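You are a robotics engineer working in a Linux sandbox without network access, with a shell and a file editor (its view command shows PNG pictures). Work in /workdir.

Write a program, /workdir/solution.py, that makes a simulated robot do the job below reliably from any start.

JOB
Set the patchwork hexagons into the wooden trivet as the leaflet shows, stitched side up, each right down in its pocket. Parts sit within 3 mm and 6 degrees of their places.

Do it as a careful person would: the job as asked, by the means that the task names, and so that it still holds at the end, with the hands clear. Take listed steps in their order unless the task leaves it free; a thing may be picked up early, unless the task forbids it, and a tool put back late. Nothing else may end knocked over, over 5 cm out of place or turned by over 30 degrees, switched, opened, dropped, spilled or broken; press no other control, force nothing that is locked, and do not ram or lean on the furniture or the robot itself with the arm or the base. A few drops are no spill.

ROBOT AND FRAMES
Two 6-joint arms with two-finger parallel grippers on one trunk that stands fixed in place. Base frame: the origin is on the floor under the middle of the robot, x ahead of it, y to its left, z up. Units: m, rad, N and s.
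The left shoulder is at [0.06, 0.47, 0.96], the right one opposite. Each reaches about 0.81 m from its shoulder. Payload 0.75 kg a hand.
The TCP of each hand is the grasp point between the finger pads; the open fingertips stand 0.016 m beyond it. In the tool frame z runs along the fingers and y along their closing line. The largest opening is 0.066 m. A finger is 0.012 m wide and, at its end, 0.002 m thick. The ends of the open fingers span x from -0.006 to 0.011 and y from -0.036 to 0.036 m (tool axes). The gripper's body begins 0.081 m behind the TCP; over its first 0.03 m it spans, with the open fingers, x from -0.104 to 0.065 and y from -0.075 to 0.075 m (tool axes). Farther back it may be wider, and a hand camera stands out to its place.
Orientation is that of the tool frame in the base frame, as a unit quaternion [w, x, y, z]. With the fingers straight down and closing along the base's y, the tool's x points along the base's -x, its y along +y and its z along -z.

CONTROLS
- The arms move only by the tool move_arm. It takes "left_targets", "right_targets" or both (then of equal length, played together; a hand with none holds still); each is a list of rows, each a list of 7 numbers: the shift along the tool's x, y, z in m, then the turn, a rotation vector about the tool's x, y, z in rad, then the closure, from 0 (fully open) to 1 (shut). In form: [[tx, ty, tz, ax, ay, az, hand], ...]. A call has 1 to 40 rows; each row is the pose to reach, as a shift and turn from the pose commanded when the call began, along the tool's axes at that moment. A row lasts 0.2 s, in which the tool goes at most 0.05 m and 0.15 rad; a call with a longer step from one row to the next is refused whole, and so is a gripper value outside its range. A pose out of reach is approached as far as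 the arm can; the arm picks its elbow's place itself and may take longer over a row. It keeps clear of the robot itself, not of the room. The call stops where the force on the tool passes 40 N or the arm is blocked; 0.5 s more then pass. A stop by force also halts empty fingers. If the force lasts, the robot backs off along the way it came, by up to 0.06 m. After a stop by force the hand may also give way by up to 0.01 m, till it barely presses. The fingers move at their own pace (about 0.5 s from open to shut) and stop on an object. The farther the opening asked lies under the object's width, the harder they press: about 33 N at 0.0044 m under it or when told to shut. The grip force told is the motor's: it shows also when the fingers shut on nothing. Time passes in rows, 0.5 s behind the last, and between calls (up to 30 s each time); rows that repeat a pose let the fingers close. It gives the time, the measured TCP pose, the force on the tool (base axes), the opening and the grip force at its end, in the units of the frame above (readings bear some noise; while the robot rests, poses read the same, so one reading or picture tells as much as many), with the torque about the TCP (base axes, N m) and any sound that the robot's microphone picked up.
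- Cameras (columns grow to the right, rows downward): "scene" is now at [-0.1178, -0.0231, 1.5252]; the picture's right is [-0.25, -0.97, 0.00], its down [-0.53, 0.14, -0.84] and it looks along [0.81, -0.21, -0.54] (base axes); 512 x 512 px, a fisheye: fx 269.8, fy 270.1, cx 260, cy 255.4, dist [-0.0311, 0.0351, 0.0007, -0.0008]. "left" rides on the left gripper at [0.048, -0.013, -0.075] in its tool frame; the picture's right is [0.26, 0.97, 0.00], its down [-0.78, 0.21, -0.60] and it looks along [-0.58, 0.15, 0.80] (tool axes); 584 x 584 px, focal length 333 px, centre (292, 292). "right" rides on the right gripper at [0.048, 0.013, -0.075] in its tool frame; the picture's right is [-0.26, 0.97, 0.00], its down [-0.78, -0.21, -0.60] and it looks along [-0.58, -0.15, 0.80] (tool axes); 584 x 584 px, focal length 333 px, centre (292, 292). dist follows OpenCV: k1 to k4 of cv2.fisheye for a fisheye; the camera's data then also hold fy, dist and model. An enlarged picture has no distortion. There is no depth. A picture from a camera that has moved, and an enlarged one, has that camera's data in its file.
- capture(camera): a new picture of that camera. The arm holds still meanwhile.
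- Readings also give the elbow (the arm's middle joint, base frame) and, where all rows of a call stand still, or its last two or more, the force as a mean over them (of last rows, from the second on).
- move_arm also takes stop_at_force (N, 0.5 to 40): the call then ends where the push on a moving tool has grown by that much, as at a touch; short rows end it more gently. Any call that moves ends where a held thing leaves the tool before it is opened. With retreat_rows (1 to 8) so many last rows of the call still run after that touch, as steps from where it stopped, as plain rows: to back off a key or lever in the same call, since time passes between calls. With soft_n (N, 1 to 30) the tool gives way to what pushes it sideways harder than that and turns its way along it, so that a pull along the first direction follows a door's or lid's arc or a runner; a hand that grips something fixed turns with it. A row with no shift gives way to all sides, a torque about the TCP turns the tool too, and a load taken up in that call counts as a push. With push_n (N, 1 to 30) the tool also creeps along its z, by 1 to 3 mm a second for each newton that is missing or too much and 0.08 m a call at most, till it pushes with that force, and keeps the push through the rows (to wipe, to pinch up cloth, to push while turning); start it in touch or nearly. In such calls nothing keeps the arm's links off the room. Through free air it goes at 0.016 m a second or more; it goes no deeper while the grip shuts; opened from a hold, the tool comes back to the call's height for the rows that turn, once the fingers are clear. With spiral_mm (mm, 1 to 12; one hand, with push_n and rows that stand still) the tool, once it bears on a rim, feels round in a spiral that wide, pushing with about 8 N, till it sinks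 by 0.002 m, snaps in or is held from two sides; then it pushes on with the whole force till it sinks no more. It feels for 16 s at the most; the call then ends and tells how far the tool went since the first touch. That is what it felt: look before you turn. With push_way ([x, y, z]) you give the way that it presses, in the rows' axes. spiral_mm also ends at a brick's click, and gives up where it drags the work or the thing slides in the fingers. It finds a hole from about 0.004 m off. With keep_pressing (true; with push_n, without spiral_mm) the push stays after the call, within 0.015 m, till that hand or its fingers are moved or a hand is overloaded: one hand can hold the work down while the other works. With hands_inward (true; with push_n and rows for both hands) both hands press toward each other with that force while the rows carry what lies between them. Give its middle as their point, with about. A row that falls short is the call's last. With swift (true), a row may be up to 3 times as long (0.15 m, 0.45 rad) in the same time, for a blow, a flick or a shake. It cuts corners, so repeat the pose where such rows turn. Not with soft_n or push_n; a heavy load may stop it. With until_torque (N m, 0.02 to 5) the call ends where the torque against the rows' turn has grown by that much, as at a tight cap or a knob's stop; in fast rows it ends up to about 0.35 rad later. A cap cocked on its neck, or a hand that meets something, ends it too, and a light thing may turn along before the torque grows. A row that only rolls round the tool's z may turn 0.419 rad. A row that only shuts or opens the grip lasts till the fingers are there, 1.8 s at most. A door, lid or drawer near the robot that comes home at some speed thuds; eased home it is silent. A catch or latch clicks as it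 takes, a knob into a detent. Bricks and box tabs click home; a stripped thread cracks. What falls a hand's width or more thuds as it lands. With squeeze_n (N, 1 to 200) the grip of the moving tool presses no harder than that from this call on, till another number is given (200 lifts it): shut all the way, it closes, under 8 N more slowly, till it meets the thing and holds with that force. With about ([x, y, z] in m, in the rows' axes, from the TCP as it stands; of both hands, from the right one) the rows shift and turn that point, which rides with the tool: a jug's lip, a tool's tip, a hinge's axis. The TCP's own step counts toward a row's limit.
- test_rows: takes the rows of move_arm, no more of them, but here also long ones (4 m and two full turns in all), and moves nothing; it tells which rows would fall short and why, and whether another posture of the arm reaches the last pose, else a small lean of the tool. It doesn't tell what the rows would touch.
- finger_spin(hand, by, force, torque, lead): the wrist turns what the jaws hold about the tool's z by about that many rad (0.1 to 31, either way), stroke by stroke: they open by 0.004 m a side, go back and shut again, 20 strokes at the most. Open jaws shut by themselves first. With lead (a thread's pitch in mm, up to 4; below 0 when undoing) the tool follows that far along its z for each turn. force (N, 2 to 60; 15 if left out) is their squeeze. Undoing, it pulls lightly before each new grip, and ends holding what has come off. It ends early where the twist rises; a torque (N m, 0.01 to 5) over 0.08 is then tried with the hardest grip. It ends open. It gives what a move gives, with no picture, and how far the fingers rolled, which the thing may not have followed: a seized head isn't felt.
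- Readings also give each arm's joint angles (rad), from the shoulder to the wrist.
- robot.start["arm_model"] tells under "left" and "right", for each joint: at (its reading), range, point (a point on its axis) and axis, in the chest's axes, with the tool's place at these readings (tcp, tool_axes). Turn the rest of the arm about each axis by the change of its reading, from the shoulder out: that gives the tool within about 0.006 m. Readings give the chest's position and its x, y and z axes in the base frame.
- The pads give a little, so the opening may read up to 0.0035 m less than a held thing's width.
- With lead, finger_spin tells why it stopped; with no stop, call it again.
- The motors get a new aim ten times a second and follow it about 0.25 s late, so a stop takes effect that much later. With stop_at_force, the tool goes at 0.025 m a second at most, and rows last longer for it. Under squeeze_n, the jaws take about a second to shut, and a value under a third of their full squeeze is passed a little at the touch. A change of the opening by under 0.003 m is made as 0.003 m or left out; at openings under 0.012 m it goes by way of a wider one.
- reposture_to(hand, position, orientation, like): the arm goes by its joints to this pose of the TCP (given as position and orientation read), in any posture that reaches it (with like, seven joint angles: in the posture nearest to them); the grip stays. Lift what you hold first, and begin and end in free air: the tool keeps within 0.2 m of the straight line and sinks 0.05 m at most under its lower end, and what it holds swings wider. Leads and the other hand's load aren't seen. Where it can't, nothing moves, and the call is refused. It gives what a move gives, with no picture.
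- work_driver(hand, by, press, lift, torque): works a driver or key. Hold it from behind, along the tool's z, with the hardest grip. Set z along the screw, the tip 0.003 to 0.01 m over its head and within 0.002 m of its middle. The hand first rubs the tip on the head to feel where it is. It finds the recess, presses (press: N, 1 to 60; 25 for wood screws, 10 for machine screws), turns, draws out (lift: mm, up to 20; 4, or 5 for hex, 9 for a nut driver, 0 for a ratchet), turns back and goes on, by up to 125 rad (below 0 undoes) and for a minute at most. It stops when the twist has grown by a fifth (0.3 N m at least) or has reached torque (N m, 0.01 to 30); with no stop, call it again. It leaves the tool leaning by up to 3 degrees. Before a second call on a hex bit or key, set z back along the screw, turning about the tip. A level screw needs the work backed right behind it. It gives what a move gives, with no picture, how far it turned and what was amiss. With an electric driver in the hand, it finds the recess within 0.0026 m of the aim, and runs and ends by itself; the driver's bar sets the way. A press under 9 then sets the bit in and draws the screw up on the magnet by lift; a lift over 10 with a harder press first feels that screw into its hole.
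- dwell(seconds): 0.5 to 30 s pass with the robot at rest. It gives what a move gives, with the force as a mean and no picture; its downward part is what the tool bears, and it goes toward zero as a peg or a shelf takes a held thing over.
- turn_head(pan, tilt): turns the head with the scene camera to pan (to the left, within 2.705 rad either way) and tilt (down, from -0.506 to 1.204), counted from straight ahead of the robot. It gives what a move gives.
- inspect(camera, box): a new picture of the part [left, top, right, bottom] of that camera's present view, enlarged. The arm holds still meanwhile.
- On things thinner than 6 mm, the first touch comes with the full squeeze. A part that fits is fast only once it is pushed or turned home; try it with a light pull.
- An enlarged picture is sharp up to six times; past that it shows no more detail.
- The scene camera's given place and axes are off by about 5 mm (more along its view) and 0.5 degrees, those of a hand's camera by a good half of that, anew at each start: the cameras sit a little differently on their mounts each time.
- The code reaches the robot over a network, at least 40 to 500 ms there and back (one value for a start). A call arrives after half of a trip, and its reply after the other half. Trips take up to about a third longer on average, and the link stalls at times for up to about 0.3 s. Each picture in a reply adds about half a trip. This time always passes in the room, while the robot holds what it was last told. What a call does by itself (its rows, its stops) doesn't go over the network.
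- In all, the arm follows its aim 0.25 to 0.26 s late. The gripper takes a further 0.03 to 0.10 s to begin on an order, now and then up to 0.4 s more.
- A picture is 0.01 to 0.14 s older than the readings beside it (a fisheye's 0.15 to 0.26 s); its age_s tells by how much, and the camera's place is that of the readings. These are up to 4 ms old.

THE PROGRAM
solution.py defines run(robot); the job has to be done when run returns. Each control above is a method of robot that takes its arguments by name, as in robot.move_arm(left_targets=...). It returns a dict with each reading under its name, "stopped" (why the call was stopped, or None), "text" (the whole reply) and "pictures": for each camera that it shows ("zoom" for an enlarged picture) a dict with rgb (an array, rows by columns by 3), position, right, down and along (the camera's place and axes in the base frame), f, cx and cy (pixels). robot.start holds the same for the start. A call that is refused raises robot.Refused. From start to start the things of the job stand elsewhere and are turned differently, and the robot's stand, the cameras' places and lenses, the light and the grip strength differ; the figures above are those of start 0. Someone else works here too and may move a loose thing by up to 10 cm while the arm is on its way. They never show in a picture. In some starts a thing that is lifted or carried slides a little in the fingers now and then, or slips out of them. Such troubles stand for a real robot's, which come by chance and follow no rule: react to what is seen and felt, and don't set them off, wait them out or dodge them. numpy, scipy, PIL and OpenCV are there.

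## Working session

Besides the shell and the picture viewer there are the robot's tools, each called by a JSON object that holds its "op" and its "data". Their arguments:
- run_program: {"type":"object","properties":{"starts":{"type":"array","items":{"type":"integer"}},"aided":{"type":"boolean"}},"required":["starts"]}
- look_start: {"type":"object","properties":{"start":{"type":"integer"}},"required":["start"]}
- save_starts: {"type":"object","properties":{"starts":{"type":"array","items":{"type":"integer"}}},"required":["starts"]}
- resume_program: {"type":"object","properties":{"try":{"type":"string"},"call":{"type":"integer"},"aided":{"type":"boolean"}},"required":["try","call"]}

Start 0 reads:
t: 0.0
left_position: [0.3287, 0.1311, 1.0562]
left_orientation: [-0.007, 0.002, 1.0, 0.009]
left_contact_force: [-0.4, 0.9, -0.4]
left_wrist_torque: [-0.05, -0.01, -0.03]
left_opening: 0.066
left_finger_force: 0.0
left_joint angles: [0.901, 0.271, 0.0, 1.223, 0.0, 1.67, 0.897]
left_elbow: [0.146, 0.3621, 1.2329]
right_position: [0.2763, -0.0837, 1.0777]
right_orientation: [-0.006, -0.003, 1.0, -0.009]
right_contact_force: [0.0, -1.0, 0.8]
right_wrist_torque: [-0.01, -0.01, -0.02]
right_opening: 0.066
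right_finger_force: 0.2
right_joint angles: [1.059, 0.323, 0.0, 1.075, 0.002, 1.766, 1.054]
right_elbow: [0.1342, -0.3381, 1.2259]
chest position: [-0.0, 0.0001, 0.96]
chest axes: [[1.0, 0.0, 0.0], [0.0, 1.0, 0.0], [0.0, 0.0, 1.0]]
head pan, tilt: [-0.253, 0.574]
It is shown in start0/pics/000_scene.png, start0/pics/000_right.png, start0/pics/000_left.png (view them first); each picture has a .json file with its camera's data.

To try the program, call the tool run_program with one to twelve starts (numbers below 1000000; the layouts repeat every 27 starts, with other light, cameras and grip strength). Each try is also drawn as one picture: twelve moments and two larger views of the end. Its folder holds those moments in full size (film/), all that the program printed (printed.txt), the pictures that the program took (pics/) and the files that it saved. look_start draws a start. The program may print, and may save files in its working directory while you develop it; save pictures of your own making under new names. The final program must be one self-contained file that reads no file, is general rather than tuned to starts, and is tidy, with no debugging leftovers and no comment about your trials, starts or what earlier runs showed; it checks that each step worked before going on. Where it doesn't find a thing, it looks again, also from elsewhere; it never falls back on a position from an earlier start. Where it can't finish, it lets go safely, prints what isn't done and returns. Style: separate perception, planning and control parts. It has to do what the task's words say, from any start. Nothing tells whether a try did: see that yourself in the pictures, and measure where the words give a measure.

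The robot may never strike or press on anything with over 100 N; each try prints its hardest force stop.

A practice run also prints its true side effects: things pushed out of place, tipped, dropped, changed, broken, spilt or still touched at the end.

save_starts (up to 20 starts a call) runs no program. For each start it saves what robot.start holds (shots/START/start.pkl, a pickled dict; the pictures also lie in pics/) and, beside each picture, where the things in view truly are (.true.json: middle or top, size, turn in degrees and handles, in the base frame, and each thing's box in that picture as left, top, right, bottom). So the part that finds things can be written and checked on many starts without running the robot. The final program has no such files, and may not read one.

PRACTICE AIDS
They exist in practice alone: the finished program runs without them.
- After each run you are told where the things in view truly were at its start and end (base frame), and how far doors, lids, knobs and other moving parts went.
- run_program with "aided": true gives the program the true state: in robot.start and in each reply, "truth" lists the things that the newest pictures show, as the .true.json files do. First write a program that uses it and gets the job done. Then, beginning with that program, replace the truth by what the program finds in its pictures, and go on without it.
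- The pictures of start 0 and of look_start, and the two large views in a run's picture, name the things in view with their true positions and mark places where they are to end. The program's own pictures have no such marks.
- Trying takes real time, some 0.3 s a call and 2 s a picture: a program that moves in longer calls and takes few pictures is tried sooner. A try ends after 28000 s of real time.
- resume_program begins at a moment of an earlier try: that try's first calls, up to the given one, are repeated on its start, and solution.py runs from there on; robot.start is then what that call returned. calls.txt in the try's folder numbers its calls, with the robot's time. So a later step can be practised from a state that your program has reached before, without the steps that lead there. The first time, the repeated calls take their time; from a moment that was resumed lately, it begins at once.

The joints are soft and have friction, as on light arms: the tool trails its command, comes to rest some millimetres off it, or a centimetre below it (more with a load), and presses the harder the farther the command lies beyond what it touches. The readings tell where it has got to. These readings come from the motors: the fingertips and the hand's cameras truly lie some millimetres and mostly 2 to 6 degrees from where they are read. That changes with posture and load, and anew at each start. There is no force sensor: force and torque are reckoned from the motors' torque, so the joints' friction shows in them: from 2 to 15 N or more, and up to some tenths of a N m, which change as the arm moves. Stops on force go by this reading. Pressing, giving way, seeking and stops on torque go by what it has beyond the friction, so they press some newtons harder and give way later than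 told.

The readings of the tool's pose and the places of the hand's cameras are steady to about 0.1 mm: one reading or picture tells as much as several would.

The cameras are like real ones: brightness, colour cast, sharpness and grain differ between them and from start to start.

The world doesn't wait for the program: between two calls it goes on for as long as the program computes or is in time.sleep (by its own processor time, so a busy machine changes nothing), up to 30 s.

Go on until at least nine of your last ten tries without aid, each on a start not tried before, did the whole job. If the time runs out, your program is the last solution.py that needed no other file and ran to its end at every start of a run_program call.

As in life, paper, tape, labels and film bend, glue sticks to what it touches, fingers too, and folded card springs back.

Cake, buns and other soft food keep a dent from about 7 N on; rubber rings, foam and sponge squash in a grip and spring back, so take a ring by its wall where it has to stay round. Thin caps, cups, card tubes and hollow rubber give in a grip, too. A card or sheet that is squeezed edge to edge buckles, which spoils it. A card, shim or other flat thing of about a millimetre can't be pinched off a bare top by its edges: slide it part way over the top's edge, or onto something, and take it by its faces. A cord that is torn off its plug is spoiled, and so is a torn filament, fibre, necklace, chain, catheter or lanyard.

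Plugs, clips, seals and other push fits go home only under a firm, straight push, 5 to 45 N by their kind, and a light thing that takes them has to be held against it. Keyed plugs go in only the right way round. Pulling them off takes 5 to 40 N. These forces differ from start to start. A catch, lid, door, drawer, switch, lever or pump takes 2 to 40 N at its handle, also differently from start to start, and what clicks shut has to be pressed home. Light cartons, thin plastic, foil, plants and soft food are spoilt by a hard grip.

```bash
cd /workdir; ls -laR . | head -50; cat start0/pics/*.json; nproc; python3 -c "import cv2, scipy, numpy; print(cv2.__version__, scipy.__version__, numpy.__version__)"
```

```text
.:
total 16
drwxr-xr-x  4 agent agent 4096 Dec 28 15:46 .
drwxr-xr-x 22 root  root  4096 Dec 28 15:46 ..
drwxr-xr-x  2 agent agent 4096 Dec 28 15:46 pics
drwxr-xr-x  3 agent agent 4096 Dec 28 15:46 start0

./pics:
total 8
drwxr-xr-x 2 agent agent 4096 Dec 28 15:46 .
drwxr-xr-x 4 agent agent 4096 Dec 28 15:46 ..

./start0:
total 12
drwxr-xr-x 3 agent agent 4096 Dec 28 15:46 .
drwxr-xr-x 4 agent agent 4096 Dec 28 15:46 ..
drwxr-xr-x 2 agent agent 4096 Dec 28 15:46 pics

./start0/pics:
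total 1476
drwxr-xr-x 2 agent agent   4096 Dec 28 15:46 .
drwxr-xr-x 3 agent agent   4096 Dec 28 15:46 ..
-rw-r--r-- 1 agent agent    196 Jan  1  1970 000_left.json
-rw-r--r-- 1 agent agent 535302 Jan  1  1970 000_left.png
-rw-r--r-- 1 agent agent    200 Jan  1  1970 000_right.json
-rw-r--r-- 1 agent agent 509599 Jan  1  1970 000_right.png
-rw-r--r-- 1 agent agent    277 Jan  1  1970 000_scene.json
-rw-r--r-- 1 agent agent 440097 Jan  1  1970 000_scene.png
{"position": [0.2802, 0.1168, 1.1316], "right": [-0.2519, 0.9676, 0.0198], "down": [0.7844, 0.1921, 0.5897], "along": [0.5668, 0.164, -0.8074], "f": 333.2, "cx": 292.0, "cy": 292.0, "age_s": 0.03}{"position": [0.229, -0.0685, 1.1522], "right": [0.2526, 0.9673, -0.0207], "down": [0.7829, -0.1918, 0.5919], "along": [0.5686, -0.1658, -0.8057], "f": 333.2, "cx": 292.0, "cy": 292.0, "age_s": 0.042}{"position": [-0.1178, -0.0231, 1.5252], "right": [-0.2509, -0.968, 0.0], "down": [-0.5257, 0.1363, -0.8397], "along": [0.8128, -0.2107, -0.5431], "f": 269.8, "cx": 260.0, "cy": 255.4, "fy": 270.1, "dist": [-0.0311, 0.0351, 0.0007, -0.0008], "model": "fisheye", "age_s": 0.241}2
4.12.0 1.16.1 2.3.5
```

View /workdir/start0/pics/000_scene.png

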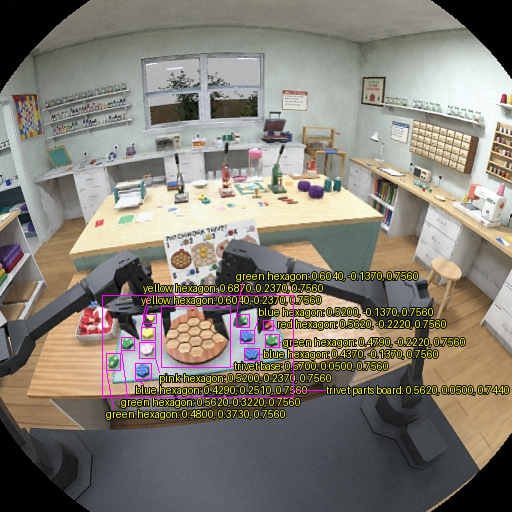

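View /workdir/start0/pics/000_right.png

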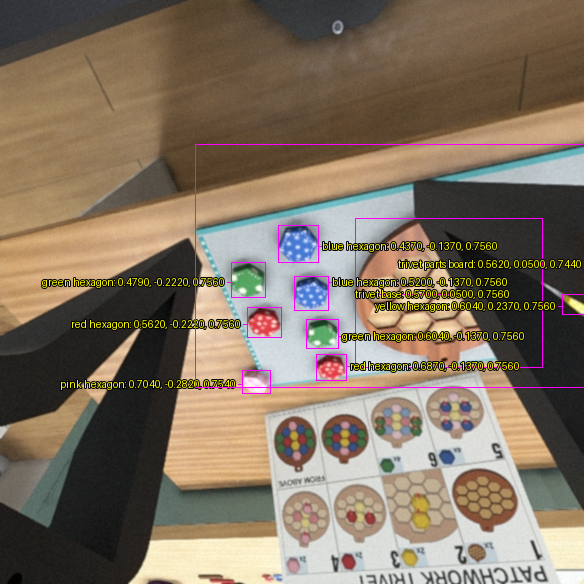

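View /workdir/start0/pics/000_left.png

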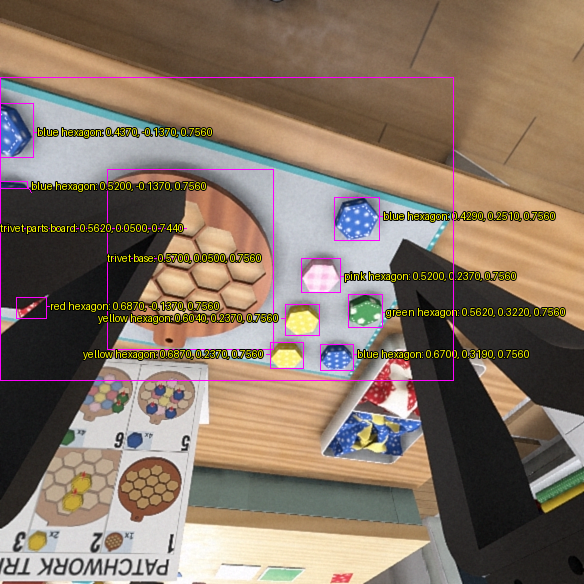

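{"op": "save_starts", "data": {"starts": [0,1,2,3,4,5,6,7,8,9,10,11,12,13]}}

```text
shots/0: start.pkl, pics/000_scene.true.json, pics/000_right.true.json, pics/000_left.true.json
shots/1: start.pkl, pics/000_scene.true.json, pics/000_right.true.json, pics/000_left.true.json
shots/2: start.pkl, pics/000_scene.true.json, pics/000_right.true.json, pics/000_left.true.json
shots/3: start.pkl, pics/000_scene.true.json, pics/000_right.true.json, pics/000_left.true.json
shots/4: start.pkl, pics/000_scene.true.json, pics/000_right.true.json, pics/000_left.true.json
shots/5: start.pkl, pics/000_scene.true.json, pics/000_right.true.json, pics/000_left.true.json
shots/6: start.pkl, pics/000_scene.true.json, pics/000_right.true.json, pics/000_left.true.json
shots/7: start.pkl, pics/000_scene.true.json, pics/000_right.true.json, pics/000_left.true.json
shots/8: start.pkl, pics/000_scene.true.json, pics/000_right.true.json, pics/000_left.true.json
shots/9: start.pkl, pics/000_scene.true.json, pics/000_right.true.json, pics/000_left.true.json
shots/10: start.pkl, pics/000_scene.true.json, pics/000_right.true.json, pics/000_left.true.json
shots/11: start.pkl, pics/000_scene.true.json, pics/000_right.true.json, pics/000_left.true.json
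shots/12: start.pkl, pics/000_scene.true.json, pics/000_right.true.json, pics/000_left.true.json
shots/13: start.pkl, pics/000_scene.true.json, pics/000_right.true.json, pics/000_left.true.json
```

```bash
cd /workdir; ls -R shots/0; cat shots/0/pics/000_scene.true.json; echo; python3 -c "
import pickle
s=pickle.load(open('shots/0/start.pkl','rb'))
for k,v in s.items():
    if k!='pictures': print(k, v)
for k,v in s['pictures'].items(): print(k, {a:(b if a!='rgb' else b.shape) for a,b in v.items()})
"
```

```text
shots/0:
pics
start.pkl

shots/0/pics:
000_left.json
000_left.png
000_left.true.json
000_right.json
000_right.png
000_right.true.json
000_scene.json
000_scene.png
000_scene.true.json
{"time_s": 0.0, "things": [{"name": "trivet base", "centre": [0.57, 0.05, 0.756], "size": [0.25, 0.276, 0.017], "yaw": -90.0, "tilt": 0, "foot_top_z": [0.748, 0.765], "box": [161, 306, 230, 367]}, {"name": "yellow hexagon", "centre": [0.604, 0.237, 0.756], "size": [0.053, 0.046, 0.017], "yaw": 118.0, "tilt": 0, "foot_top_z": [0.748, 0.765], "box": [141, 327, 155, 340]}, {"name": "yellow hexagon", "centre": [0.687, 0.237, 0.756], "size": [0.053, 0.046, 0.017], "yaw": 105.0, "tilt": 0, "foot_top_z": [0.748, 0.765], "box": [143, 314, 156, 323]}, {"name": "red hexagon", "centre": [0.562, -0.222, 0.756], "size": [0.053, 0.046, 0.017], "yaw": 123.0, "tilt": 0, "foot_top_z": [0.748, 0.765], "box": [263, 320, 273, 330]}, {"name": "red hexagon", "centre": [0.687, -0.137, 0.756], "size": [0.053, 0.046, 0.017], "yaw": 124.0, "tilt": 0, "foot_top_z": [0.748, 0.765]}, {"name": "pink hexagon", "centre": [0.704, -0.282, 0.754], "size": [0.053, 0.046, 0.017], "yaw": 30.0, "tilt": 13, "foot_top_z": [0.738, 0.77]}, {"name": "pink hexagon", "centre": [0.52, 0.237, 0.756], "size": [0.053, 0.046, 0.017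], "yaw": 103.0, "tilt": 0, "foot_top_z": [0.748, 0.765], "box": [139, 342, 155, 358]}, {"name": "blue hexagon", "centre": [0.67, 0.319, 0.756], "size": [0.053, 0.046, 0.017], "yaw": 113.0, "tilt": 0, "foot_top_z": [0.748, 0.765]}, {"name": "blue hexagon", "centre": [0.437, -0.137, 0.756], "size": [0.053, 0.046, 0.017], "yaw": 145.0, "tilt": 0, "foot_top_z": [0.748, 0.765], "box": [244, 348, 259, 360]}, {"name": "blue hexagon", "centre": [0.429, 0.251, 0.756], "size": [0.053, 0.046, 0.017], "yaw": 179.0, "tilt": 0, "foot_top_z": [0.748, 0.765], "box": [135, 363, 151, 379]}, {"name": "blue hexagon", "centre": [0.52, -0.137, 0.756], "size": [0.053, 0.046, 0.017], "yaw": 100.0, "tilt": 0, "foot_top_z": [0.748, 0.765], "box": [240, 330, 254, 343]}, {"name": "green hexagon", "centre": [0.562, 0.322, 0.756], "size": [0.053, 0.046, 0.017], "yaw": 138.0, "tilt": 0, "foot_top_z": [0.748, 0.765], "box": [121, 337, 134, 350]}, {"name": "green hexagon", "centre": [0.479, -0.222, 0.756], "size": [0.053, 0.046, 0.017], "yaw": 98.0, "tilt": 0, "foot_top_z": [0.748, 0.765], "box": [265, 334, 279, 347]}, {"name": "green hexagon", "centre": [0.48, 0.373, 0.756], "size": [0.053, 0.046, 0.017], "yaw": -24.0, "tilt": 19, "foot_top_z": [0.738, 0.774], "box": [106, 353, 120, 370]}, {"name": "green hexagon", "centre": [0.604, -0.137, 0.756], "size": [0.053, 0.046, 0.017], "yaw": 98.0, "tilt": 0, "foot_top_z": [0.748, 0.765], "box": [236, 314, 249, 327]}, {"name": "trivet parts board", "centre": [0.562, 0.05, 0.744], "size": [0.64, 0.34, 0.008], "yaw": -90.0, "tilt": 0, "foot_top_z": [0.74, 0.748], "box": [102, 295, 293, 397]}]}
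stopped None
text t: 0.0
left_position: [0.3287, 0.1311, 1.0562]
left_orientation: [-0.007, 0.002, 1.0, 0.009]
left_contact_force: [-0.4, 0.9, -0.4]
left_wrist_torque: [-0.05, -0.01, -0.03]
left_opening: 0.066
left_finger_force: 0.0
left_joint angles: [0.901, 0.271, 0.0, 1.223, 0.0, 1.67, 0.897]
left_elbow: [0.146, 0.3621, 1.2329]
right_position: [0.2763, -0.0837, 1.0777]
right_orientation: [-0.006, -0.003, 1.0, -0.009]
right_contact_force: [0.0, -1.0, 0.8]
right_wrist_torque: [-0.01, -0.01, -0.02]
right_opening: 0.066
right_finger_force: 0.2
right_joint angles: [1.059, 0.323, 0.0, 1.075, 0.002, 1.766, 1.054]
right_elbow: [0.1342, -0.3381, 1.2259]
chest position: [-0.0, 0.0001, 0.96]
chest axes: [[1.0, 0.0, 0.0], [0.0, 1.0, 0.0], [0.0, 0.0, 1.0]]
head pan, tilt: [-0.253, 0.574]
t 0.0
left_position [0.3287, 0.1311, 1.0562]
left_orientation [-0.007, 0.002, 1.0, 0.009]
left_contact_force [-0.4, 0.9, -0.4]
left_wrist_torque [-0.05, -0.01, -0.03]
left_opening 0.066
left_finger_force 0.0
left_joint angles [0.901, 0.271, 0.0, 1.223, 0.0, 1.67, 0.897]
left_elbow [0.146, 0.3621, 1.2329]
right_position [0.2763, -0.0837, 1.0777]
right_orientation [-0.006, -0.003, 1.0, -0.009]
right_contact_force [0.0, -1.0, 0.8]
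right_wrist_torque [-0.01, -0.01, -0.02]
right_opening 0.066
right_finger_force 0.2
right_joint angles [1.059, 0.323, 0.0, 1.075, 0.002, 1.766, 1.054]
right_elbow [0.1342, -0.3381, 1.2259]
chest position [-0.0, 0.0001, 0.96]
chest axes [[1.0, 0.0, 0.0], [0.0, 1.0, 0.0], [0.0, 0.0, 1.0]]
head pan, tilt [-0.253, 0.574]
arm_model {'left': {'at': [0.90042, 0.27088, 0.00017, 1.22365, 0.00052, 1.66976, 0.89658], 'range': [[-3.05433, 3.05433], [-1.81514, 1.22173], [0.0, 0.0], [0.03491, 3.10669], [-3.05433, 3.05433], [-1.8326, 2.19911], [-3.05433, 3.05433]], 'point': [[0.06, 0.47, -0.0481], [0.06, 0.47, 0.0], [0.06, 0.47, 0.0], [0.1455, 0.3621, 0.2731], [0.2694, 0.2059, 0.2884], [0.3314, 0.1277, 0.296], [0.3299, 0.1296, 0.1913]], 'axis': [[0.0, 0.0, -1.0], [0.7836, 0.6213, 0.0], [0.0, 0.0, 0.0], [0.7836, 0.6213, 0.0], [-0.6195, 0.7813, -0.0762], [0.7836, 0.6213, -0.0005], [0.0145, -0.0174, 0.9997]], 'slides': [False, False, False, False, False, False, False], 'tcp': [0.3286, 0.1312, 0.0963], 'tool_axes': [[-0.9999, 0.0029, 0.0137], [0.0032, 0.9998, 0.0174], [-0.0137, 0.0174, -0.9998]]}, 'right': {'at': [1.06011, 0.32306, 0.0, 1.0746, 0.00192, 1.7661, 1.05488], 'range': [[-3.05433, 3.05433], [-1.81514, 1.22173], [0.0, 0.0], [0.03491, 3.10669], [-3.05433, 3.05433], [-1.8326, 2.19911], [-3.05433, 3.05433]], 'point': [[0.06, -0.47, -0.048], [0.06, -0.47, 0.0], [0.06, -0.47, 0.0], [0.1342, -0.3377, 0.2656], [0.2305, -0.1658, 0.3], [0.2786, -0.0799, 0.3173], [0.2773, -0.0818, 0.2126]], 'axis': [[0.0, 0.0, 1.0], [-0.8724, 0.4888, 0.0], [0.0, 0.0, 0.0], [-0.8724, 0.4888, 0.0], [0.4815, 0.8593, 0.1723], [-0.8725, 0.4885, 0.0018], [-0.0124, -0.0183, -0.9998]], 'slides': [False, False, False, False, False, False, False], 'tcp': [0.2762, -0.0835, 0.1176], 'tool_axes': [[-0.9999, -0.0046, 0.0117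], [-0.0048, 0.9998, -0.0183], [-0.0116, -0.0183, -0.9998]]}}
scene {'position': array([-0.1178, -0.0231,  1.5252]), 'right': array([-0.2509, -0.968 ,  0.    ]), 'down': array([-0.5257,  0.1363, -0.8397]), 'along': array([ 0.8128, -0.2107, -0.5431]), 'f': 269.8, 'cx': 260.0, 'cy': 255.4, 'fy': 270.1, 'dist': array([-0.0311,  0.0351,  0.0007, -0.0008]), 'model': 'fisheye', 'age_s': 0.241, 'rgb': (512, 512, 3)}
right {'position': array([ 0.229 , -0.0685,  1.1522]), 'right': array([ 0.2526,  0.9673, -0.0207]), 'down': array([ 0.7829, -0.1918,  0.5919]), 'along': array([ 0.5686, -0.1658, -0.8057]), 'f': 333.2, 'cx': 292.0, 'cy': 292.0, 'age_s': 0.042, 'rgb': (584, 584, 3)}
left {'position': array([0.2802, 0.1168, 1.1316]), 'right': array([-0.2519,  0.9676,  0.0198]), 'down': array([0.7844, 0.1921, 0.5897]), 'along': array([ 0.5668,  0.164 , -0.8074]), 'f': 333.2, 'cx': 292.0, 'cy': 292.0, 'age_s': 0.03, 'rgb': (584, 584, 3)}
```

{"op": "save_starts", "data": {"starts": [14,15,16,17,18,19,20,21,22,23,24,25,26]}}

```text
shots/14: start.pkl, pics/000_scene.true.json, pics/000_right.true.json, pics/000_left.true.json
shots/15: start.pkl, pics/000_scene.true.json, pics/000_right.true.json, pics/000_left.true.json
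shots/16: start.pkl, pics/000_scene.true.json, pics/000_right.true.json, pics/000_left.true.json
shots/17: start.pkl, pics/000_scene.true.json, pics/000_right.true.json, pics/000_left.true.json
shots/18: start.pkl, pics/000_scene.true.json, pics/000_right.true.json, pics/000_left.true.json
shots/19: start.pkl, pics/000_scene.true.json, pics/000_right.true.json, pics/000_left.true.json
shots/20: start.pkl, pics/000_scene.true.json, pics/000_right.true.json, pics/000_left.true.json
shots/21: start.pkl, pics/000_scene.true.json, pics/000_right.true.json, pics/000_left.true.json
shots/22: start.pkl, pics/000_scene.true.json, pics/000_right.true.json, pics/000_left.true.json
shots/23: start.pkl, pics/000_scene.true.json, pics/000_right.true.json, pics/000_left.true.json
shots/24: start.pkl, pics/000_scene.true.json, pics/000_right.true.json, pics/000_left.true.json
shots/25: start.pkl, pics/000_scene.true.json, pics/000_right.true.json, pics/000_left.true.json
shots/26: start.pkl, pics/000_scene.true.json, pics/000_right.true.json, pics/000_left.true.json
```

```bash
cd /workdir; python3 -c "
import pickle, json, numpy as np, cv2
for i in range(27):
    s=pickle.load(open(f'shots/{i}/start.pkl','rb'))
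    th={}
    for c in ['scene','left','right']:
        for t in json.load(open(f'shots/{i}/pics/000_{c}.true.json'))['things']:
            th[(t['name'],tuple(t['centre']))]=t
    print('start',i, 'L',s['left_position'],'R',s['right_position'],'chest',s['chest position'], s['head pan, tilt'], 'sc',s['pictures']['scene']['position'])
    for t in th.values():
        if 'hexagon' not in t['name']: print('   ',t['name'],t['centre'],t['size'],t['yaw'],t['foot_top_z'])
    print('   ', '; '.join(f\"{t['name'][:3]} {t['centre'][0]:.3f},{t['centre'][1]:.3f}\"+(f\" T{t['tilt']}\" if t['tilt'] else '') for t in th.values() if 'hexagon' in t['name']), set(tuple(t['size']) for t in th.values() if 'hexagon' in t['name']))
"
```

```text
start 0 L [0.3287, 0.1311, 1.0562] R [0.2763, -0.0837, 1.0777] chest [-0.0, 0.0001, 0.96] [-0.253, 0.574] sc [-0.1178 -0.0231  1.5252]
    trivet base [0.57, 0.05, 0.756] [0.25, 0.276, 0.017] -90.0 [0.748, 0.765]
    trivet parts board [0.562, 0.05, 0.744] [0.64, 0.34, 0.008] -90.0 [0.74, 0.748]
    yel 0.604,0.237; yel 0.687,0.237; red 0.562,-0.222; red 0.687,-0.137; pin 0.704,-0.282 T13; pin 0.520,0.237; blu 0.670,0.319; blu 0.437,-0.137; blu 0.429,0.251; blu 0.520,-0.137; gre 0.562,0.322; gre 0.479,-0.222; gre 0.480,0.373 T19; gre 0.604,-0.137 {(0.053, 0.046, 0.017)}
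start 1 L [0.2848, 0.0519, 1.0761] R [0.3716, -0.1899, 1.0183] chest [0.0, -0.0001, 0.9599] [0.005, 0.843] sc [-1.2610e-01  4.0000e-04  1.5018e+00]
    trivet base [0.576, -0.057, 0.756] [0.25, 0.276, 0.017] -90.0 [0.748, 0.765]
    trivet parts board [0.568, -0.057, 0.744] [0.64, 0.34, 0.008] -90.0 [0.74, 0.748]
    yel 0.611,0.130; yel 0.694,0.130; red 0.568,-0.329; red 0.723,-0.233; pin 0.651,-0.329; pin 0.527,0.130; blu 0.660,0.234; blu 0.384,-0.160 T13; blu 0.407,0.163; blu 0.526,-0.244; gre 0.569,0.215; gre 0.464,-0.329; gre 0.486,0.215; gre 0.610,-0.244 {(0.053, 0.046, 0.017)}
start 2 L [0.3151, 0.1621, 1.0722] R [0.316, -0.1597, 1.0721] chest [0.0, -0.0001, 0.96] [-0.382, 1.201] sc [-0.1539 -0.0214  1.4768]
    trivet base [0.519, 0.046, 0.756] [0.25, 0.276, 0.017] -90.0 [0.748, 0.765]
    trivet parts board [0.511, 0.047, 0.744] [0.64, 0.34, 0.008] -90.0 [0.74, 0.748]
    yel 0.553,0.233; yel 0.636,0.233; red 0.510,-0.225; red 0.635,-0.141; pin 0.593,-0.226; pin 0.444,0.225; blu 0.594,0.318; blu 0.330,-0.072 T14; blu 0.356,0.221; blu 0.468,-0.140; gre 0.511,0.319; gre 0.413,-0.246; gre 0.424,0.362; gre 0.538,-0.147 {(0.053, 0.046, 0.017)}
start 3 L [0.3565, 0.2176, 1.0148] R [0.3486, -0.044, 0.9818] chest [0.0001, -0.0001, 0.9598] [0.384, 0.84] sc [-0.1318  0.0303  1.5021]
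    trivet base [0.47, 0.15, 0.756] [0.25, 0.276, 0.017] -90.0 [0.748, 0.765]
    trivet parts board [0.462, 0.15, 0.744] [0.64, 0.34, 0.008] -90.0 [0.74, 0.748]
    yel 0.504,0.337; yel 0.587,0.337; red 0.462,-0.122; red 0.611,-0.038; pin 0.559,-0.159; pin 0.420,0.337; blu 0.545,0.414; blu 0.284,-0.036 T15; blu 0.337,0.337; blu 0.420,-0.037; gre 0.462,0.422; gre 0.434,-0.252; gre 0.368,0.441; gre 0.504,-0.037 {(0.053, 0.046, 0.017)}
start 4 L [0.3412, 0.2416, 1.0539] R [0.2791, -0.0733, 1.0748] chest [0.0001, -0.0002, 0.96] [-0.044, 0.86] sc [-0.1271 -0.0035  1.5004]
    trivet base [0.523, 0.09, 0.756] [0.25, 0.276, 0.017] -89.0 [0.748, 0.765]
    trivet parts board [0.515, 0.09, 0.744] [0.64, 0.34, 0.008] -89.0 [0.74, 0.748]
    yel 0.555,0.278; yel 0.638,0.278; red 0.518,-0.182; red 0.648,-0.113; pin 0.601,-0.181; pin 0.471,0.277; blu 0.619,0.358; blu 0.341,-0.008 T17; blu 0.348,0.340; blu 0.453,-0.093; gre 0.489,0.397; gre 0.377,-0.190; gre 0.381,0.408; gre 0.559,-0.096 {(0.053, 0.046, 0.017)}
start 5 L [0.325, 0.7162, 0.9804] R [0.3356, -0.1091, 1.023] chest [0.0001, -0.0, 0.9599] [-0.049, 0.648] sc [-0.1174 -0.0044  1.5185]
    trivet base [0.57, 0.05, 0.756] [0.25, 0.276, 0.017] -90.0 [0.748, 0.765]
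    trivet parts board [0.562, 0.05, 0.744] [0.64, 0.34, 0.008] -90.0 [0.74, 0.748]
    yel 0.604,0.237; yel 0.687,0.237; red 0.562,-0.222; red 0.676,-0.126; pin 0.657,-0.234; pin 0.520,0.237; blu 0.645,0.322; blu 0.389,-0.132 T20; blu 0.437,0.237; blu 0.520,-0.137; gre 0.562,0.322; gre 0.448,-0.354; gre 0.471,0.329; gre 0.604,-0.137 {(0.053, 0.046, 0.017)}
start 6 L [0.3519, 0.2254, 1.037] R [0.3384, -0.0984, 1.0248] chest [0.0001, -0.0001, 0.9598] [-0.319, 0.59] sc [-0.1199 -0.0289  1.5238]
    trivet base [0.525, 0.102, 0.756] [0.25, 0.276, 0.017] -90.0 [0.748, 0.765]
    trivet parts board [0.517, 0.102, 0.744] [0.64, 0.34, 0.008] -90.0 [0.74, 0.748]
    yel 0.560,0.289; yel 0.643,0.288; red 0.515,-0.170; red 0.641,-0.086; pin 0.601,-0.218; pin 0.476,0.289; blu 0.601,0.373; blu 0.390,-0.097; blu 0.382,0.286; blu 0.474,-0.085; gre 0.518,0.374; gre 0.435,-0.297; gre 0.435,0.374; gre 0.544,-0.075 {(0.053, 0.046, 0.017)}
start 7 L [0.386, 0.1591, 0.9779] R [0.3755, -0.1813, 0.9887] chest [-0.0001, 0.0, 0.9601] [-0.288, 0.932] sc [-0.1343 -0.0215  1.4948]
    trivet base [0.52, 0.05, 0.756] [0.25, 0.276, 0.017] -90.0 [0.748, 0.765]
    trivet parts board [0.512, 0.05, 0.744] [0.64, 0.34, 0.008] -90.0 [0.74, 0.748]
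    yel 0.554,0.237; yel 0.637,0.237; red 0.512,-0.222; red 0.637,-0.137; pin 0.595,-0.222; pin 0.470,0.237; blu 0.603,0.334; blu 0.337,-0.098 T18; blu 0.371,0.224; blu 0.470,-0.137; gre 0.508,0.377 T16; gre 0.408,-0.239; gre 0.429,0.322; gre 0.554,-0.137 {(0.053, 0.046, 0.017)}
start 8 L [0.321, 0.72, 0.9866] R [0.3275, -0.1322, 1.0226] chest [0.0, -0.0001, 0.9601] [-0.382, 0.876] sc [-0.1336 -0.0295  1.4991]
    trivet base [0.567, 0.036, 0.756] [0.25, 0.276, 0.017] -91.0 [0.748, 0.765]
    trivet parts board [0.559, 0.036, 0.744] [0.64, 0.34, 0.008] -91.0 [0.74, 0.748]
    yel 0.604,0.223; yel 0.716,0.244; red 0.554,-0.236; red 0.681,-0.153; pin 0.642,-0.282; pin 0.520,0.224; blu 0.661,0.322; blu 0.410,-0.142; blu 0.430,0.263; blu 0.514,-0.150; gre 0.563,0.308; gre 0.462,-0.271; gre 0.465,0.356; gre 0.598,-0.151 {(0.053, 0.046, 0.017)}
start 9 L [0.358, 0.2163, 1.0435] R [0.274, -0.0928, 1.0798] chest [0.0001, 0.0001, 0.9599] [0.175, 0.654] sc [-0.1189  0.0154  1.5179]
    trivet base [0.531, 0.096, 0.756] [0.25, 0.276, 0.017] -90.0 [0.748, 0.765]
    trivet parts board [0.523, 0.096, 0.744] [0.64, 0.34, 0.008] -90.0 [0.74, 0.748]
    yel 0.566,0.283; yel 0.681,0.304; red 0.522,-0.176; red 0.647,-0.091; pin 0.622,-0.209; pin 0.482,0.283; blu 0.631,0.380; blu 0.339,-0.054 T13; blu 0.355,0.326; blu 0.480,-0.091; gre 0.524,0.368; gre 0.424,-0.231 T16; gre 0.424,0.419 T19; gre 0.564,-0.091 {(0.053, 0.046, 0.017)}
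start 10 L [0.3173, 0.1573, 1.021] R [0.3343, -0.1119, 1.0252] chest [-0.0001, -0.0, 0.96] [0.311, 1.131] sc [-0.1476  0.0191  1.481 ]
    trivet base [0.52, 0.1, 0.756] [0.25, 0.276, 0.017] -90.0 [0.748, 0.765]
    trivet parts board [0.512, 0.1, 0.744] [0.64, 0.34, 0.008] -90.0 [0.74, 0.748]
    yel 0.554,0.287; yel 0.637,0.287; red 0.512,-0.172; red 0.649,-0.076; pin 0.605,-0.177; pin 0.470,0.287; blu 0.595,0.372; blu 0.364,-0.074; blu 0.387,0.287; blu 0.470,-0.087; gre 0.512,0.372; gre 0.523,-0.286; gre 0.405,0.387; gre 0.539,-0.078 {(0.053, 0.046, 0.017)}
start 11 L [0.317, 0.158, 1.0531] R [0.2756, -0.088, 1.0754] chest [0.0001, -0.0002, 0.96] [-0.077, 0.86] sc [-0.1266 -0.0063  1.4997]
    trivet base [0.52, 0.1, 0.756] [0.25, 0.276, 0.017] -90.0 [0.748, 0.765]
    trivet parts board [0.512, 0.1, 0.744] [0.64, 0.34, 0.008] -90.0 [0.74, 0.748]
    yel 0.554,0.287; yel 0.637,0.287; red 0.512,-0.172; red 0.637,-0.087; pin 0.619,-0.224 T18; pin 0.470,0.287; blu 0.595,0.372; blu 0.339,-0.080 T19; blu 0.344,0.278; blu 0.470,-0.087; gre 0.512,0.372; gre 0.419,-0.230 T15; gre 0.413,0.389; gre 0.554,-0.087 {(0.053, 0.046, 0.017)}
start 12 L [0.2617, 0.1254, 1.0745] R [0.2724, -0.0957, 1.0573] chest [0.0001, 0.0, 0.9602] [-0.206, 0.543] sc [-0.116  -0.019   1.5281]
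    trivet base [0.52, 0.1, 0.756] [0.25, 0.276, 0.017] -90.0 [0.748, 0.765]
    trivet parts board [0.512, 0.1, 0.744] [0.64, 0.34, 0.008] -90.0 [0.74, 0.748]
    yel 0.554,0.287; yel 0.650,0.285; red 0.512,-0.172; red 0.665,-0.069; pin 0.615,-0.219; pin 0.470,0.287; blu 0.595,0.372; blu 0.356,-0.089; blu 0.387,0.287; blu 0.470,-0.087; gre 0.512,0.372; gre 0.417,-0.289; gre 0.429,0.372; gre 0.554,-0.087 {(0.053, 0.046, 0.017)}
start 13 L [0.3136, 0.1646, 1.0482] R [0.332, -0.1194, 0.9922] chest [0.0001, -0.0001, 0.9599] [-0.312, 0.799] sc [-0.1278 -0.0255  1.5054]
    trivet base [0.524, 0.084, 0.756] [0.25, 0.276, 0.017] -91.0 [0.748, 0.765]
    trivet parts board [0.516, 0.084, 0.744] [0.64, 0.34, 0.008] -91.0 [0.74, 0.748]
    yel 0.560,0.271; yel 0.643,0.270; red 0.512,-0.188; red 0.630,-0.089; pin 0.582,-0.206; pin 0.476,0.272; blu 0.603,0.355; blu 0.388,-0.101; blu 0.377,0.292; blu 0.471,-0.102; gre 0.510,0.445; gre 0.426,-0.232; gre 0.432,0.411 T16; gre 0.555,-0.103 {(0.053, 0.046, 0.017)}
start 14 L [0.3247, 0.1395, 0.9925] R [0.2619, -0.1229, 1.0868] chest [0.0, 0.0001, 0.9599] [-0.305, 0.817] sc [-0.1285 -0.0247  1.5039]
    trivet base [0.52, 0.05, 0.756] [0.25, 0.276, 0.017] -90.0 [0.748, 0.765]
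    trivet parts board [0.512, 0.05, 0.744] [0.64, 0.34, 0.008] -90.0 [0.74, 0.748]
    yel 0.554,0.237; yel 0.637,0.237; red 0.512,-0.222; red 0.637,-0.137; pin 0.595,-0.222; pin 0.470,0.237; blu 0.595,0.322; blu 0.387,-0.137; blu 0.387,0.237; blu 0.470,-0.137; gre 0.512,0.322; gre 0.488,-0.352; gre 0.429,0.322; gre 0.545,-0.129 {(0.053, 0.046, 0.017)}
start 15 L [0.3433, 0.0806, 0.9797] R [0.3195, -0.1495, 1.0518] chest [0.0001, 0.0, 0.96] [-0.11, 0.485] sc [-0.1131 -0.0103  1.5335]
    trivet base [0.57, 0.0, 0.756] [0.25, 0.276, 0.017] -90.0 [0.748, 0.765]
    trivet parts board [0.562, 0.0, 0.744] [0.64, 0.34, 0.008] -90.0 [0.74, 0.748]
    yel 0.604,0.187; yel 0.716,0.174; red 0.562,-0.272; red 0.687,-0.187; pin 0.653,-0.419; pin 0.522,0.162; blu 0.659,0.287; blu 0.400,-0.210; blu 0.437,0.187; blu 0.521,-0.177; gre 0.562,0.272; gre 0.485,-0.376; gre 0.474,0.287; gre 0.604,-0.187 {(0.053, 0.046, 0.017)}
start 16 L [0.3624, 0.2087, 0.9972] R [0.3327, -0.118, 1.0219] chest [0.0001, -0.0, 0.9601] [-0.438, 0.949] sc [-0.1393 -0.0317  1.4935]
    trivet base [0.47, 0.05, 0.756] [0.25, 0.276, 0.017] -90.0 [0.748, 0.765]
    trivet parts board [0.462, 0.05, 0.744] [0.64, 0.34, 0.008] -90.0 [0.74, 0.748]
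    yel 0.504,0.237; yel 0.587,0.237; red 0.462,-0.222; red 0.587,-0.137; pin 0.610,-0.316; pin 0.420,0.237; blu 0.551,0.346; blu 0.337,-0.137; blu 0.304,0.261; blu 0.420,-0.137; gre 0.462,0.322; gre 0.459,-0.316; gre 0.379,0.322; gre 0.504,-0.137 {(0.053, 0.046, 0.017)}
start 17 L [0.3737, 0.2531, 0.9817] R [0.3337, -0.1131, 1.0078] chest [0.0, -0.0001, 0.9599] [0.145, 1.084] sc [-0.1418  0.0095  1.4838]
    trivet base [0.52, 0.1, 0.756] [0.25, 0.276, 0.017] -90.0 [0.748, 0.765]
    trivet parts board [0.512, 0.1, 0.744] [0.64, 0.34, 0.008] -90.0 [0.74, 0.748]
    yel 0.554,0.287; yel 0.637,0.287; red 0.512,-0.172; red 0.637,-0.087; pin 0.541,-0.326; pin 0.470,0.287; blu 0.595,0.372; blu 0.338,-0.081 T20; blu 0.367,0.269; blu 0.470,-0.087; gre 0.512,0.372; gre 0.422,-0.217; gre 0.429,0.372; gre 0.554,-0.087 {(0.053, 0.046, 0.017)}
start 18 L [0.389, 0.276, 1.0075] R [0.3954, -0.1296, 0.9577] chest [-0.0002, -0.0001, 0.9601] [0.346, 0.567] sc [-0.1202  0.0314  1.5259]
    trivet base [0.47, 0.1, 0.756] [0.25, 0.276, 0.017] -90.0 [0.748, 0.765]
    trivet parts board [0.462, 0.1, 0.744] [0.64, 0.34, 0.008] -90.0 [0.74, 0.748]
    yel 0.504,0.287; yel 0.620,0.315; red 0.462,-0.172; red 0.587,-0.087; pin 0.536,-0.196; pin 0.420,0.287; blu 0.551,0.389; blu 0.308,-0.093; blu 0.300,0.283; blu 0.424,-0.072; gre 0.457,0.412; gre 0.365,-0.200; gre 0.328,0.381; gre 0.504,-0.087 {(0.053, 0.046, 0.017)}
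start 19 L [0.3298, 0.1263, 0.9902] R [0.2746, -0.089, 1.0746] chest [0.0, 0.0001, 0.9602] [-0.283, 0.801] sc [-0.1273 -0.0233  1.5052]
    trivet base [0.52, 0.05, 0.756] [0.25, 0.276, 0.017] -90.0 [0.748, 0.765]
    trivet parts board [0.512, 0.05, 0.744] [0.64, 0.34, 0.008] -90.0 [0.74, 0.748]
    yel 0.554,0.237; yel 0.666,0.219; red 0.512,-0.222; red 0.645,-0.123; pin 0.600,-0.354; pin 0.470,0.237; blu 0.606,0.344; blu 0.363,-0.148; blu 0.387,0.237; blu 0.470,-0.137; gre 0.512,0.322; gre 0.425,-0.250; gre 0.429,0.322; gre 0.554,-0.137 {(0.053, 0.046, 0.017)}
start 20 L [0.3285, 0.1295, 1.0071] R [0.3104, -0.7299, 0.9724] chest [0.0001, 0.0001, 0.96] [0.192, 0.621] sc [-0.118   0.0172  1.5208]
    trivet base [0.52, 0.0, 0.756] [0.25, 0.276, 0.017] -90.0 [0.748, 0.765]
    trivet parts board [0.512, 0.0, 0.744] [0.64, 0.34, 0.008] -90.0 [0.74, 0.748]
    yel 0.554,0.187; yel 0.637,0.187; red 0.512,-0.272; red 0.646,-0.182; pin 0.613,-0.298; pin 0.468,0.207; blu 0.595,0.272; blu 0.387,-0.187; blu 0.394,0.171; blu 0.470,-0.187; gre 0.498,0.316; gre 0.415,-0.265; gre 0.414,0.287; gre 0.554,-0.187 {(0.053, 0.046, 0.017)}
start 21 L [0.3444, 0.6953, 1.059] R [0.3951, -0.2373, 0.9878] chest [0.0002, -0.0001, 0.96] [0.26, 0.503] sc [-0.1162  0.0241  1.5318]
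    trivet base [0.52, 0.0, 0.756] [0.25, 0.276, 0.017] -90.0 [0.748, 0.765]
    trivet parts board [0.512, 0.0, 0.744] [0.64, 0.34, 0.008] -90.0 [0.74, 0.748]
    yel 0.554,0.187; yel 0.665,0.179; red 0.512,-0.272; red 0.648,-0.173; pin 0.602,-0.290; pin 0.470,0.187; blu 0.595,0.272; blu 0.387,-0.187; blu 0.387,0.187; blu 0.470,-0.187; gre 0.520,0.293; gre 0.435,-0.325 T17; gre 0.419,0.313; gre 0.554,-0.187 {(0.053, 0.046, 0.017)}
start 22 L [0.4244, 0.3539, 0.9863] R [0.3415, -0.0853, 1.0261] chest [-0.0001, -0.0001, 0.9599] [0.326, 1.178] sc [-0.1512  0.0189  1.4782]
    trivet base [0.47, 0.133, 0.756] [0.25, 0.276, 0.017] -88.0 [0.748, 0.765]
    trivet parts board [0.462, 0.133, 0.744] [0.64, 0.34, 0.008] -88.0 [0.74, 0.748]
    yel 0.499,0.321; yel 0.582,0.323; red 0.470,-0.139; red 0.592,-0.051; pin 0.558,-0.183; pin 0.415,0.319; blu 0.538,0.407; blu 0.289,-0.072 T15; blu 0.302,0.308; blu 0.425,-0.055; gre 0.455,0.405; gre 0.415,-0.254; gre 0.372,0.403; gre 0.509,-0.053 {(0.053, 0.046, 0.017)}
start 23 L [0.3738, 0.1858, 1.0042] R [0.2815, -0.0641, 1.0865] chest [-0.0, -0.0001, 0.9599] [-0.258, 0.909] sc [-0.1324 -0.0197  1.4964]
    trivet base [0.528, 0.09, 0.756] [0.25, 0.276, 0.017] -87.0 [0.748, 0.765]
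    trivet parts board [0.52, 0.089, 0.744] [0.64, 0.34, 0.008] -87.0 [0.74, 0.748]
    yel 0.552,0.278; yel 0.635,0.283; red 0.535,-0.182; red 0.655,-0.091; pin 0.633,-0.213; pin 0.468,0.274; blu 0.608,0.359; blu 0.389,-0.092; blu 0.385,0.269; blu 0.488,-0.100; gre 0.505,0.361; gre 0.426,-0.204; gre 0.422,0.356; gre 0.572,-0.095 {(0.053, 0.046, 0.017)}
start 24 L [0.3935, 0.2272, 1.0214] R [0.3291, -0.1271, 1.0338] chest [0.0001, -0.0001, 0.9599] [0.209, 1.129] sc [-0.1458  0.0131  1.4811]
    trivet base [0.57, 0.05, 0.756] [0.25, 0.276, 0.017] -90.0 [0.748, 0.765]
    trivet parts board [0.562, 0.05, 0.744] [0.64, 0.34, 0.008] -90.0 [0.74, 0.748]
    yel 0.604,0.237; yel 0.717,0.229; red 0.562,-0.222; red 0.687,-0.137; pin 0.672,-0.288 T11; pin 0.520,0.237; blu 0.645,0.322; blu 0.429,-0.134; blu 0.437,0.237; blu 0.520,-0.137; gre 0.562,0.322; gre 0.479,-0.222; gre 0.483,0.342; gre 0.604,-0.137 {(0.053, 0.046, 0.017)}
start 25 L [0.3865, 0.2688, 1.0293] R [0.277, -0.0802, 1.0417] chest [0.0001, 0.0001, 0.9601] [0.164, 0.929] sc [-0.132   0.0124  1.4951]
    trivet base [0.52, 0.1, 0.756] [0.25, 0.276, 0.017] -90.0 [0.748, 0.765]
    trivet parts board [0.512, 0.1, 0.744] [0.64, 0.34, 0.008] -90.0 [0.74, 0.748]
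    yel 0.554,0.287; yel 0.668,0.277; red 0.512,-0.172; red 0.637,-0.087; pin 0.524,-0.315; pin 0.470,0.287; blu 0.595,0.372; blu 0.387,-0.087; blu 0.387,0.287; blu 0.470,-0.087; gre 0.512,0.372; gre 0.415,-0.214; gre 0.429,0.372; gre 0.554,-0.087 {(0.053, 0.046, 0.017)}
start 26 L [0.3842, 0.1622, 0.9584] R [0.3322, -0.1192, 0.987] chest [-0.0002, -0.0, 0.9598] [0.061, 1.028] sc [-0.1374  0.0043  1.4878]
    trivet base [0.522, 0.036, 0.756] [0.25, 0.276, 0.017] -89.0 [0.748, 0.765]
    trivet parts board [0.514, 0.036, 0.744] [0.64, 0.34, 0.008] -89.0 [0.74, 0.748]
    yel 0.539,0.221; yel 0.635,0.225; red 0.519,-0.236; red 0.642,-0.149; pin 0.606,-0.286 T19; pin 0.468,0.222; blu 0.592,0.309; blu 0.386,-0.177; blu 0.385,0.220; blu 0.491,-0.132; gre 0.509,0.308; gre 0.418,-0.266; gre 0.426,0.306; gre 0.559,-0.151 {(0.053, 0.046, 0.017)}
```

```bash
cd /workdir; mkdir -p my; python3 -c "
import pickle, json, numpy as np, cv2
for cam in ['scene','left','right']:
  for g in range(3):
    ims=[]
    for i in range(g*9,g*9+9):
        s=pickle.load(open(f'shots/{i}/start.pkl','rb'))
        im=s['pictures'][cam]['rgb'][:,:,::-1].copy()
        if cam!='scene': im=im[::-1,::-1].copy()
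        cv2.putText(im,str(i),(10,30),0,1,(0,0,255),2)
        ims.append(im)
    cv2.imwrite(f'my/{cam}_{g}.png',np.vstack([np.hstack(ims[k*3:k*3+3]) for k in range(3)]))
"
```

```text
(no output)
```

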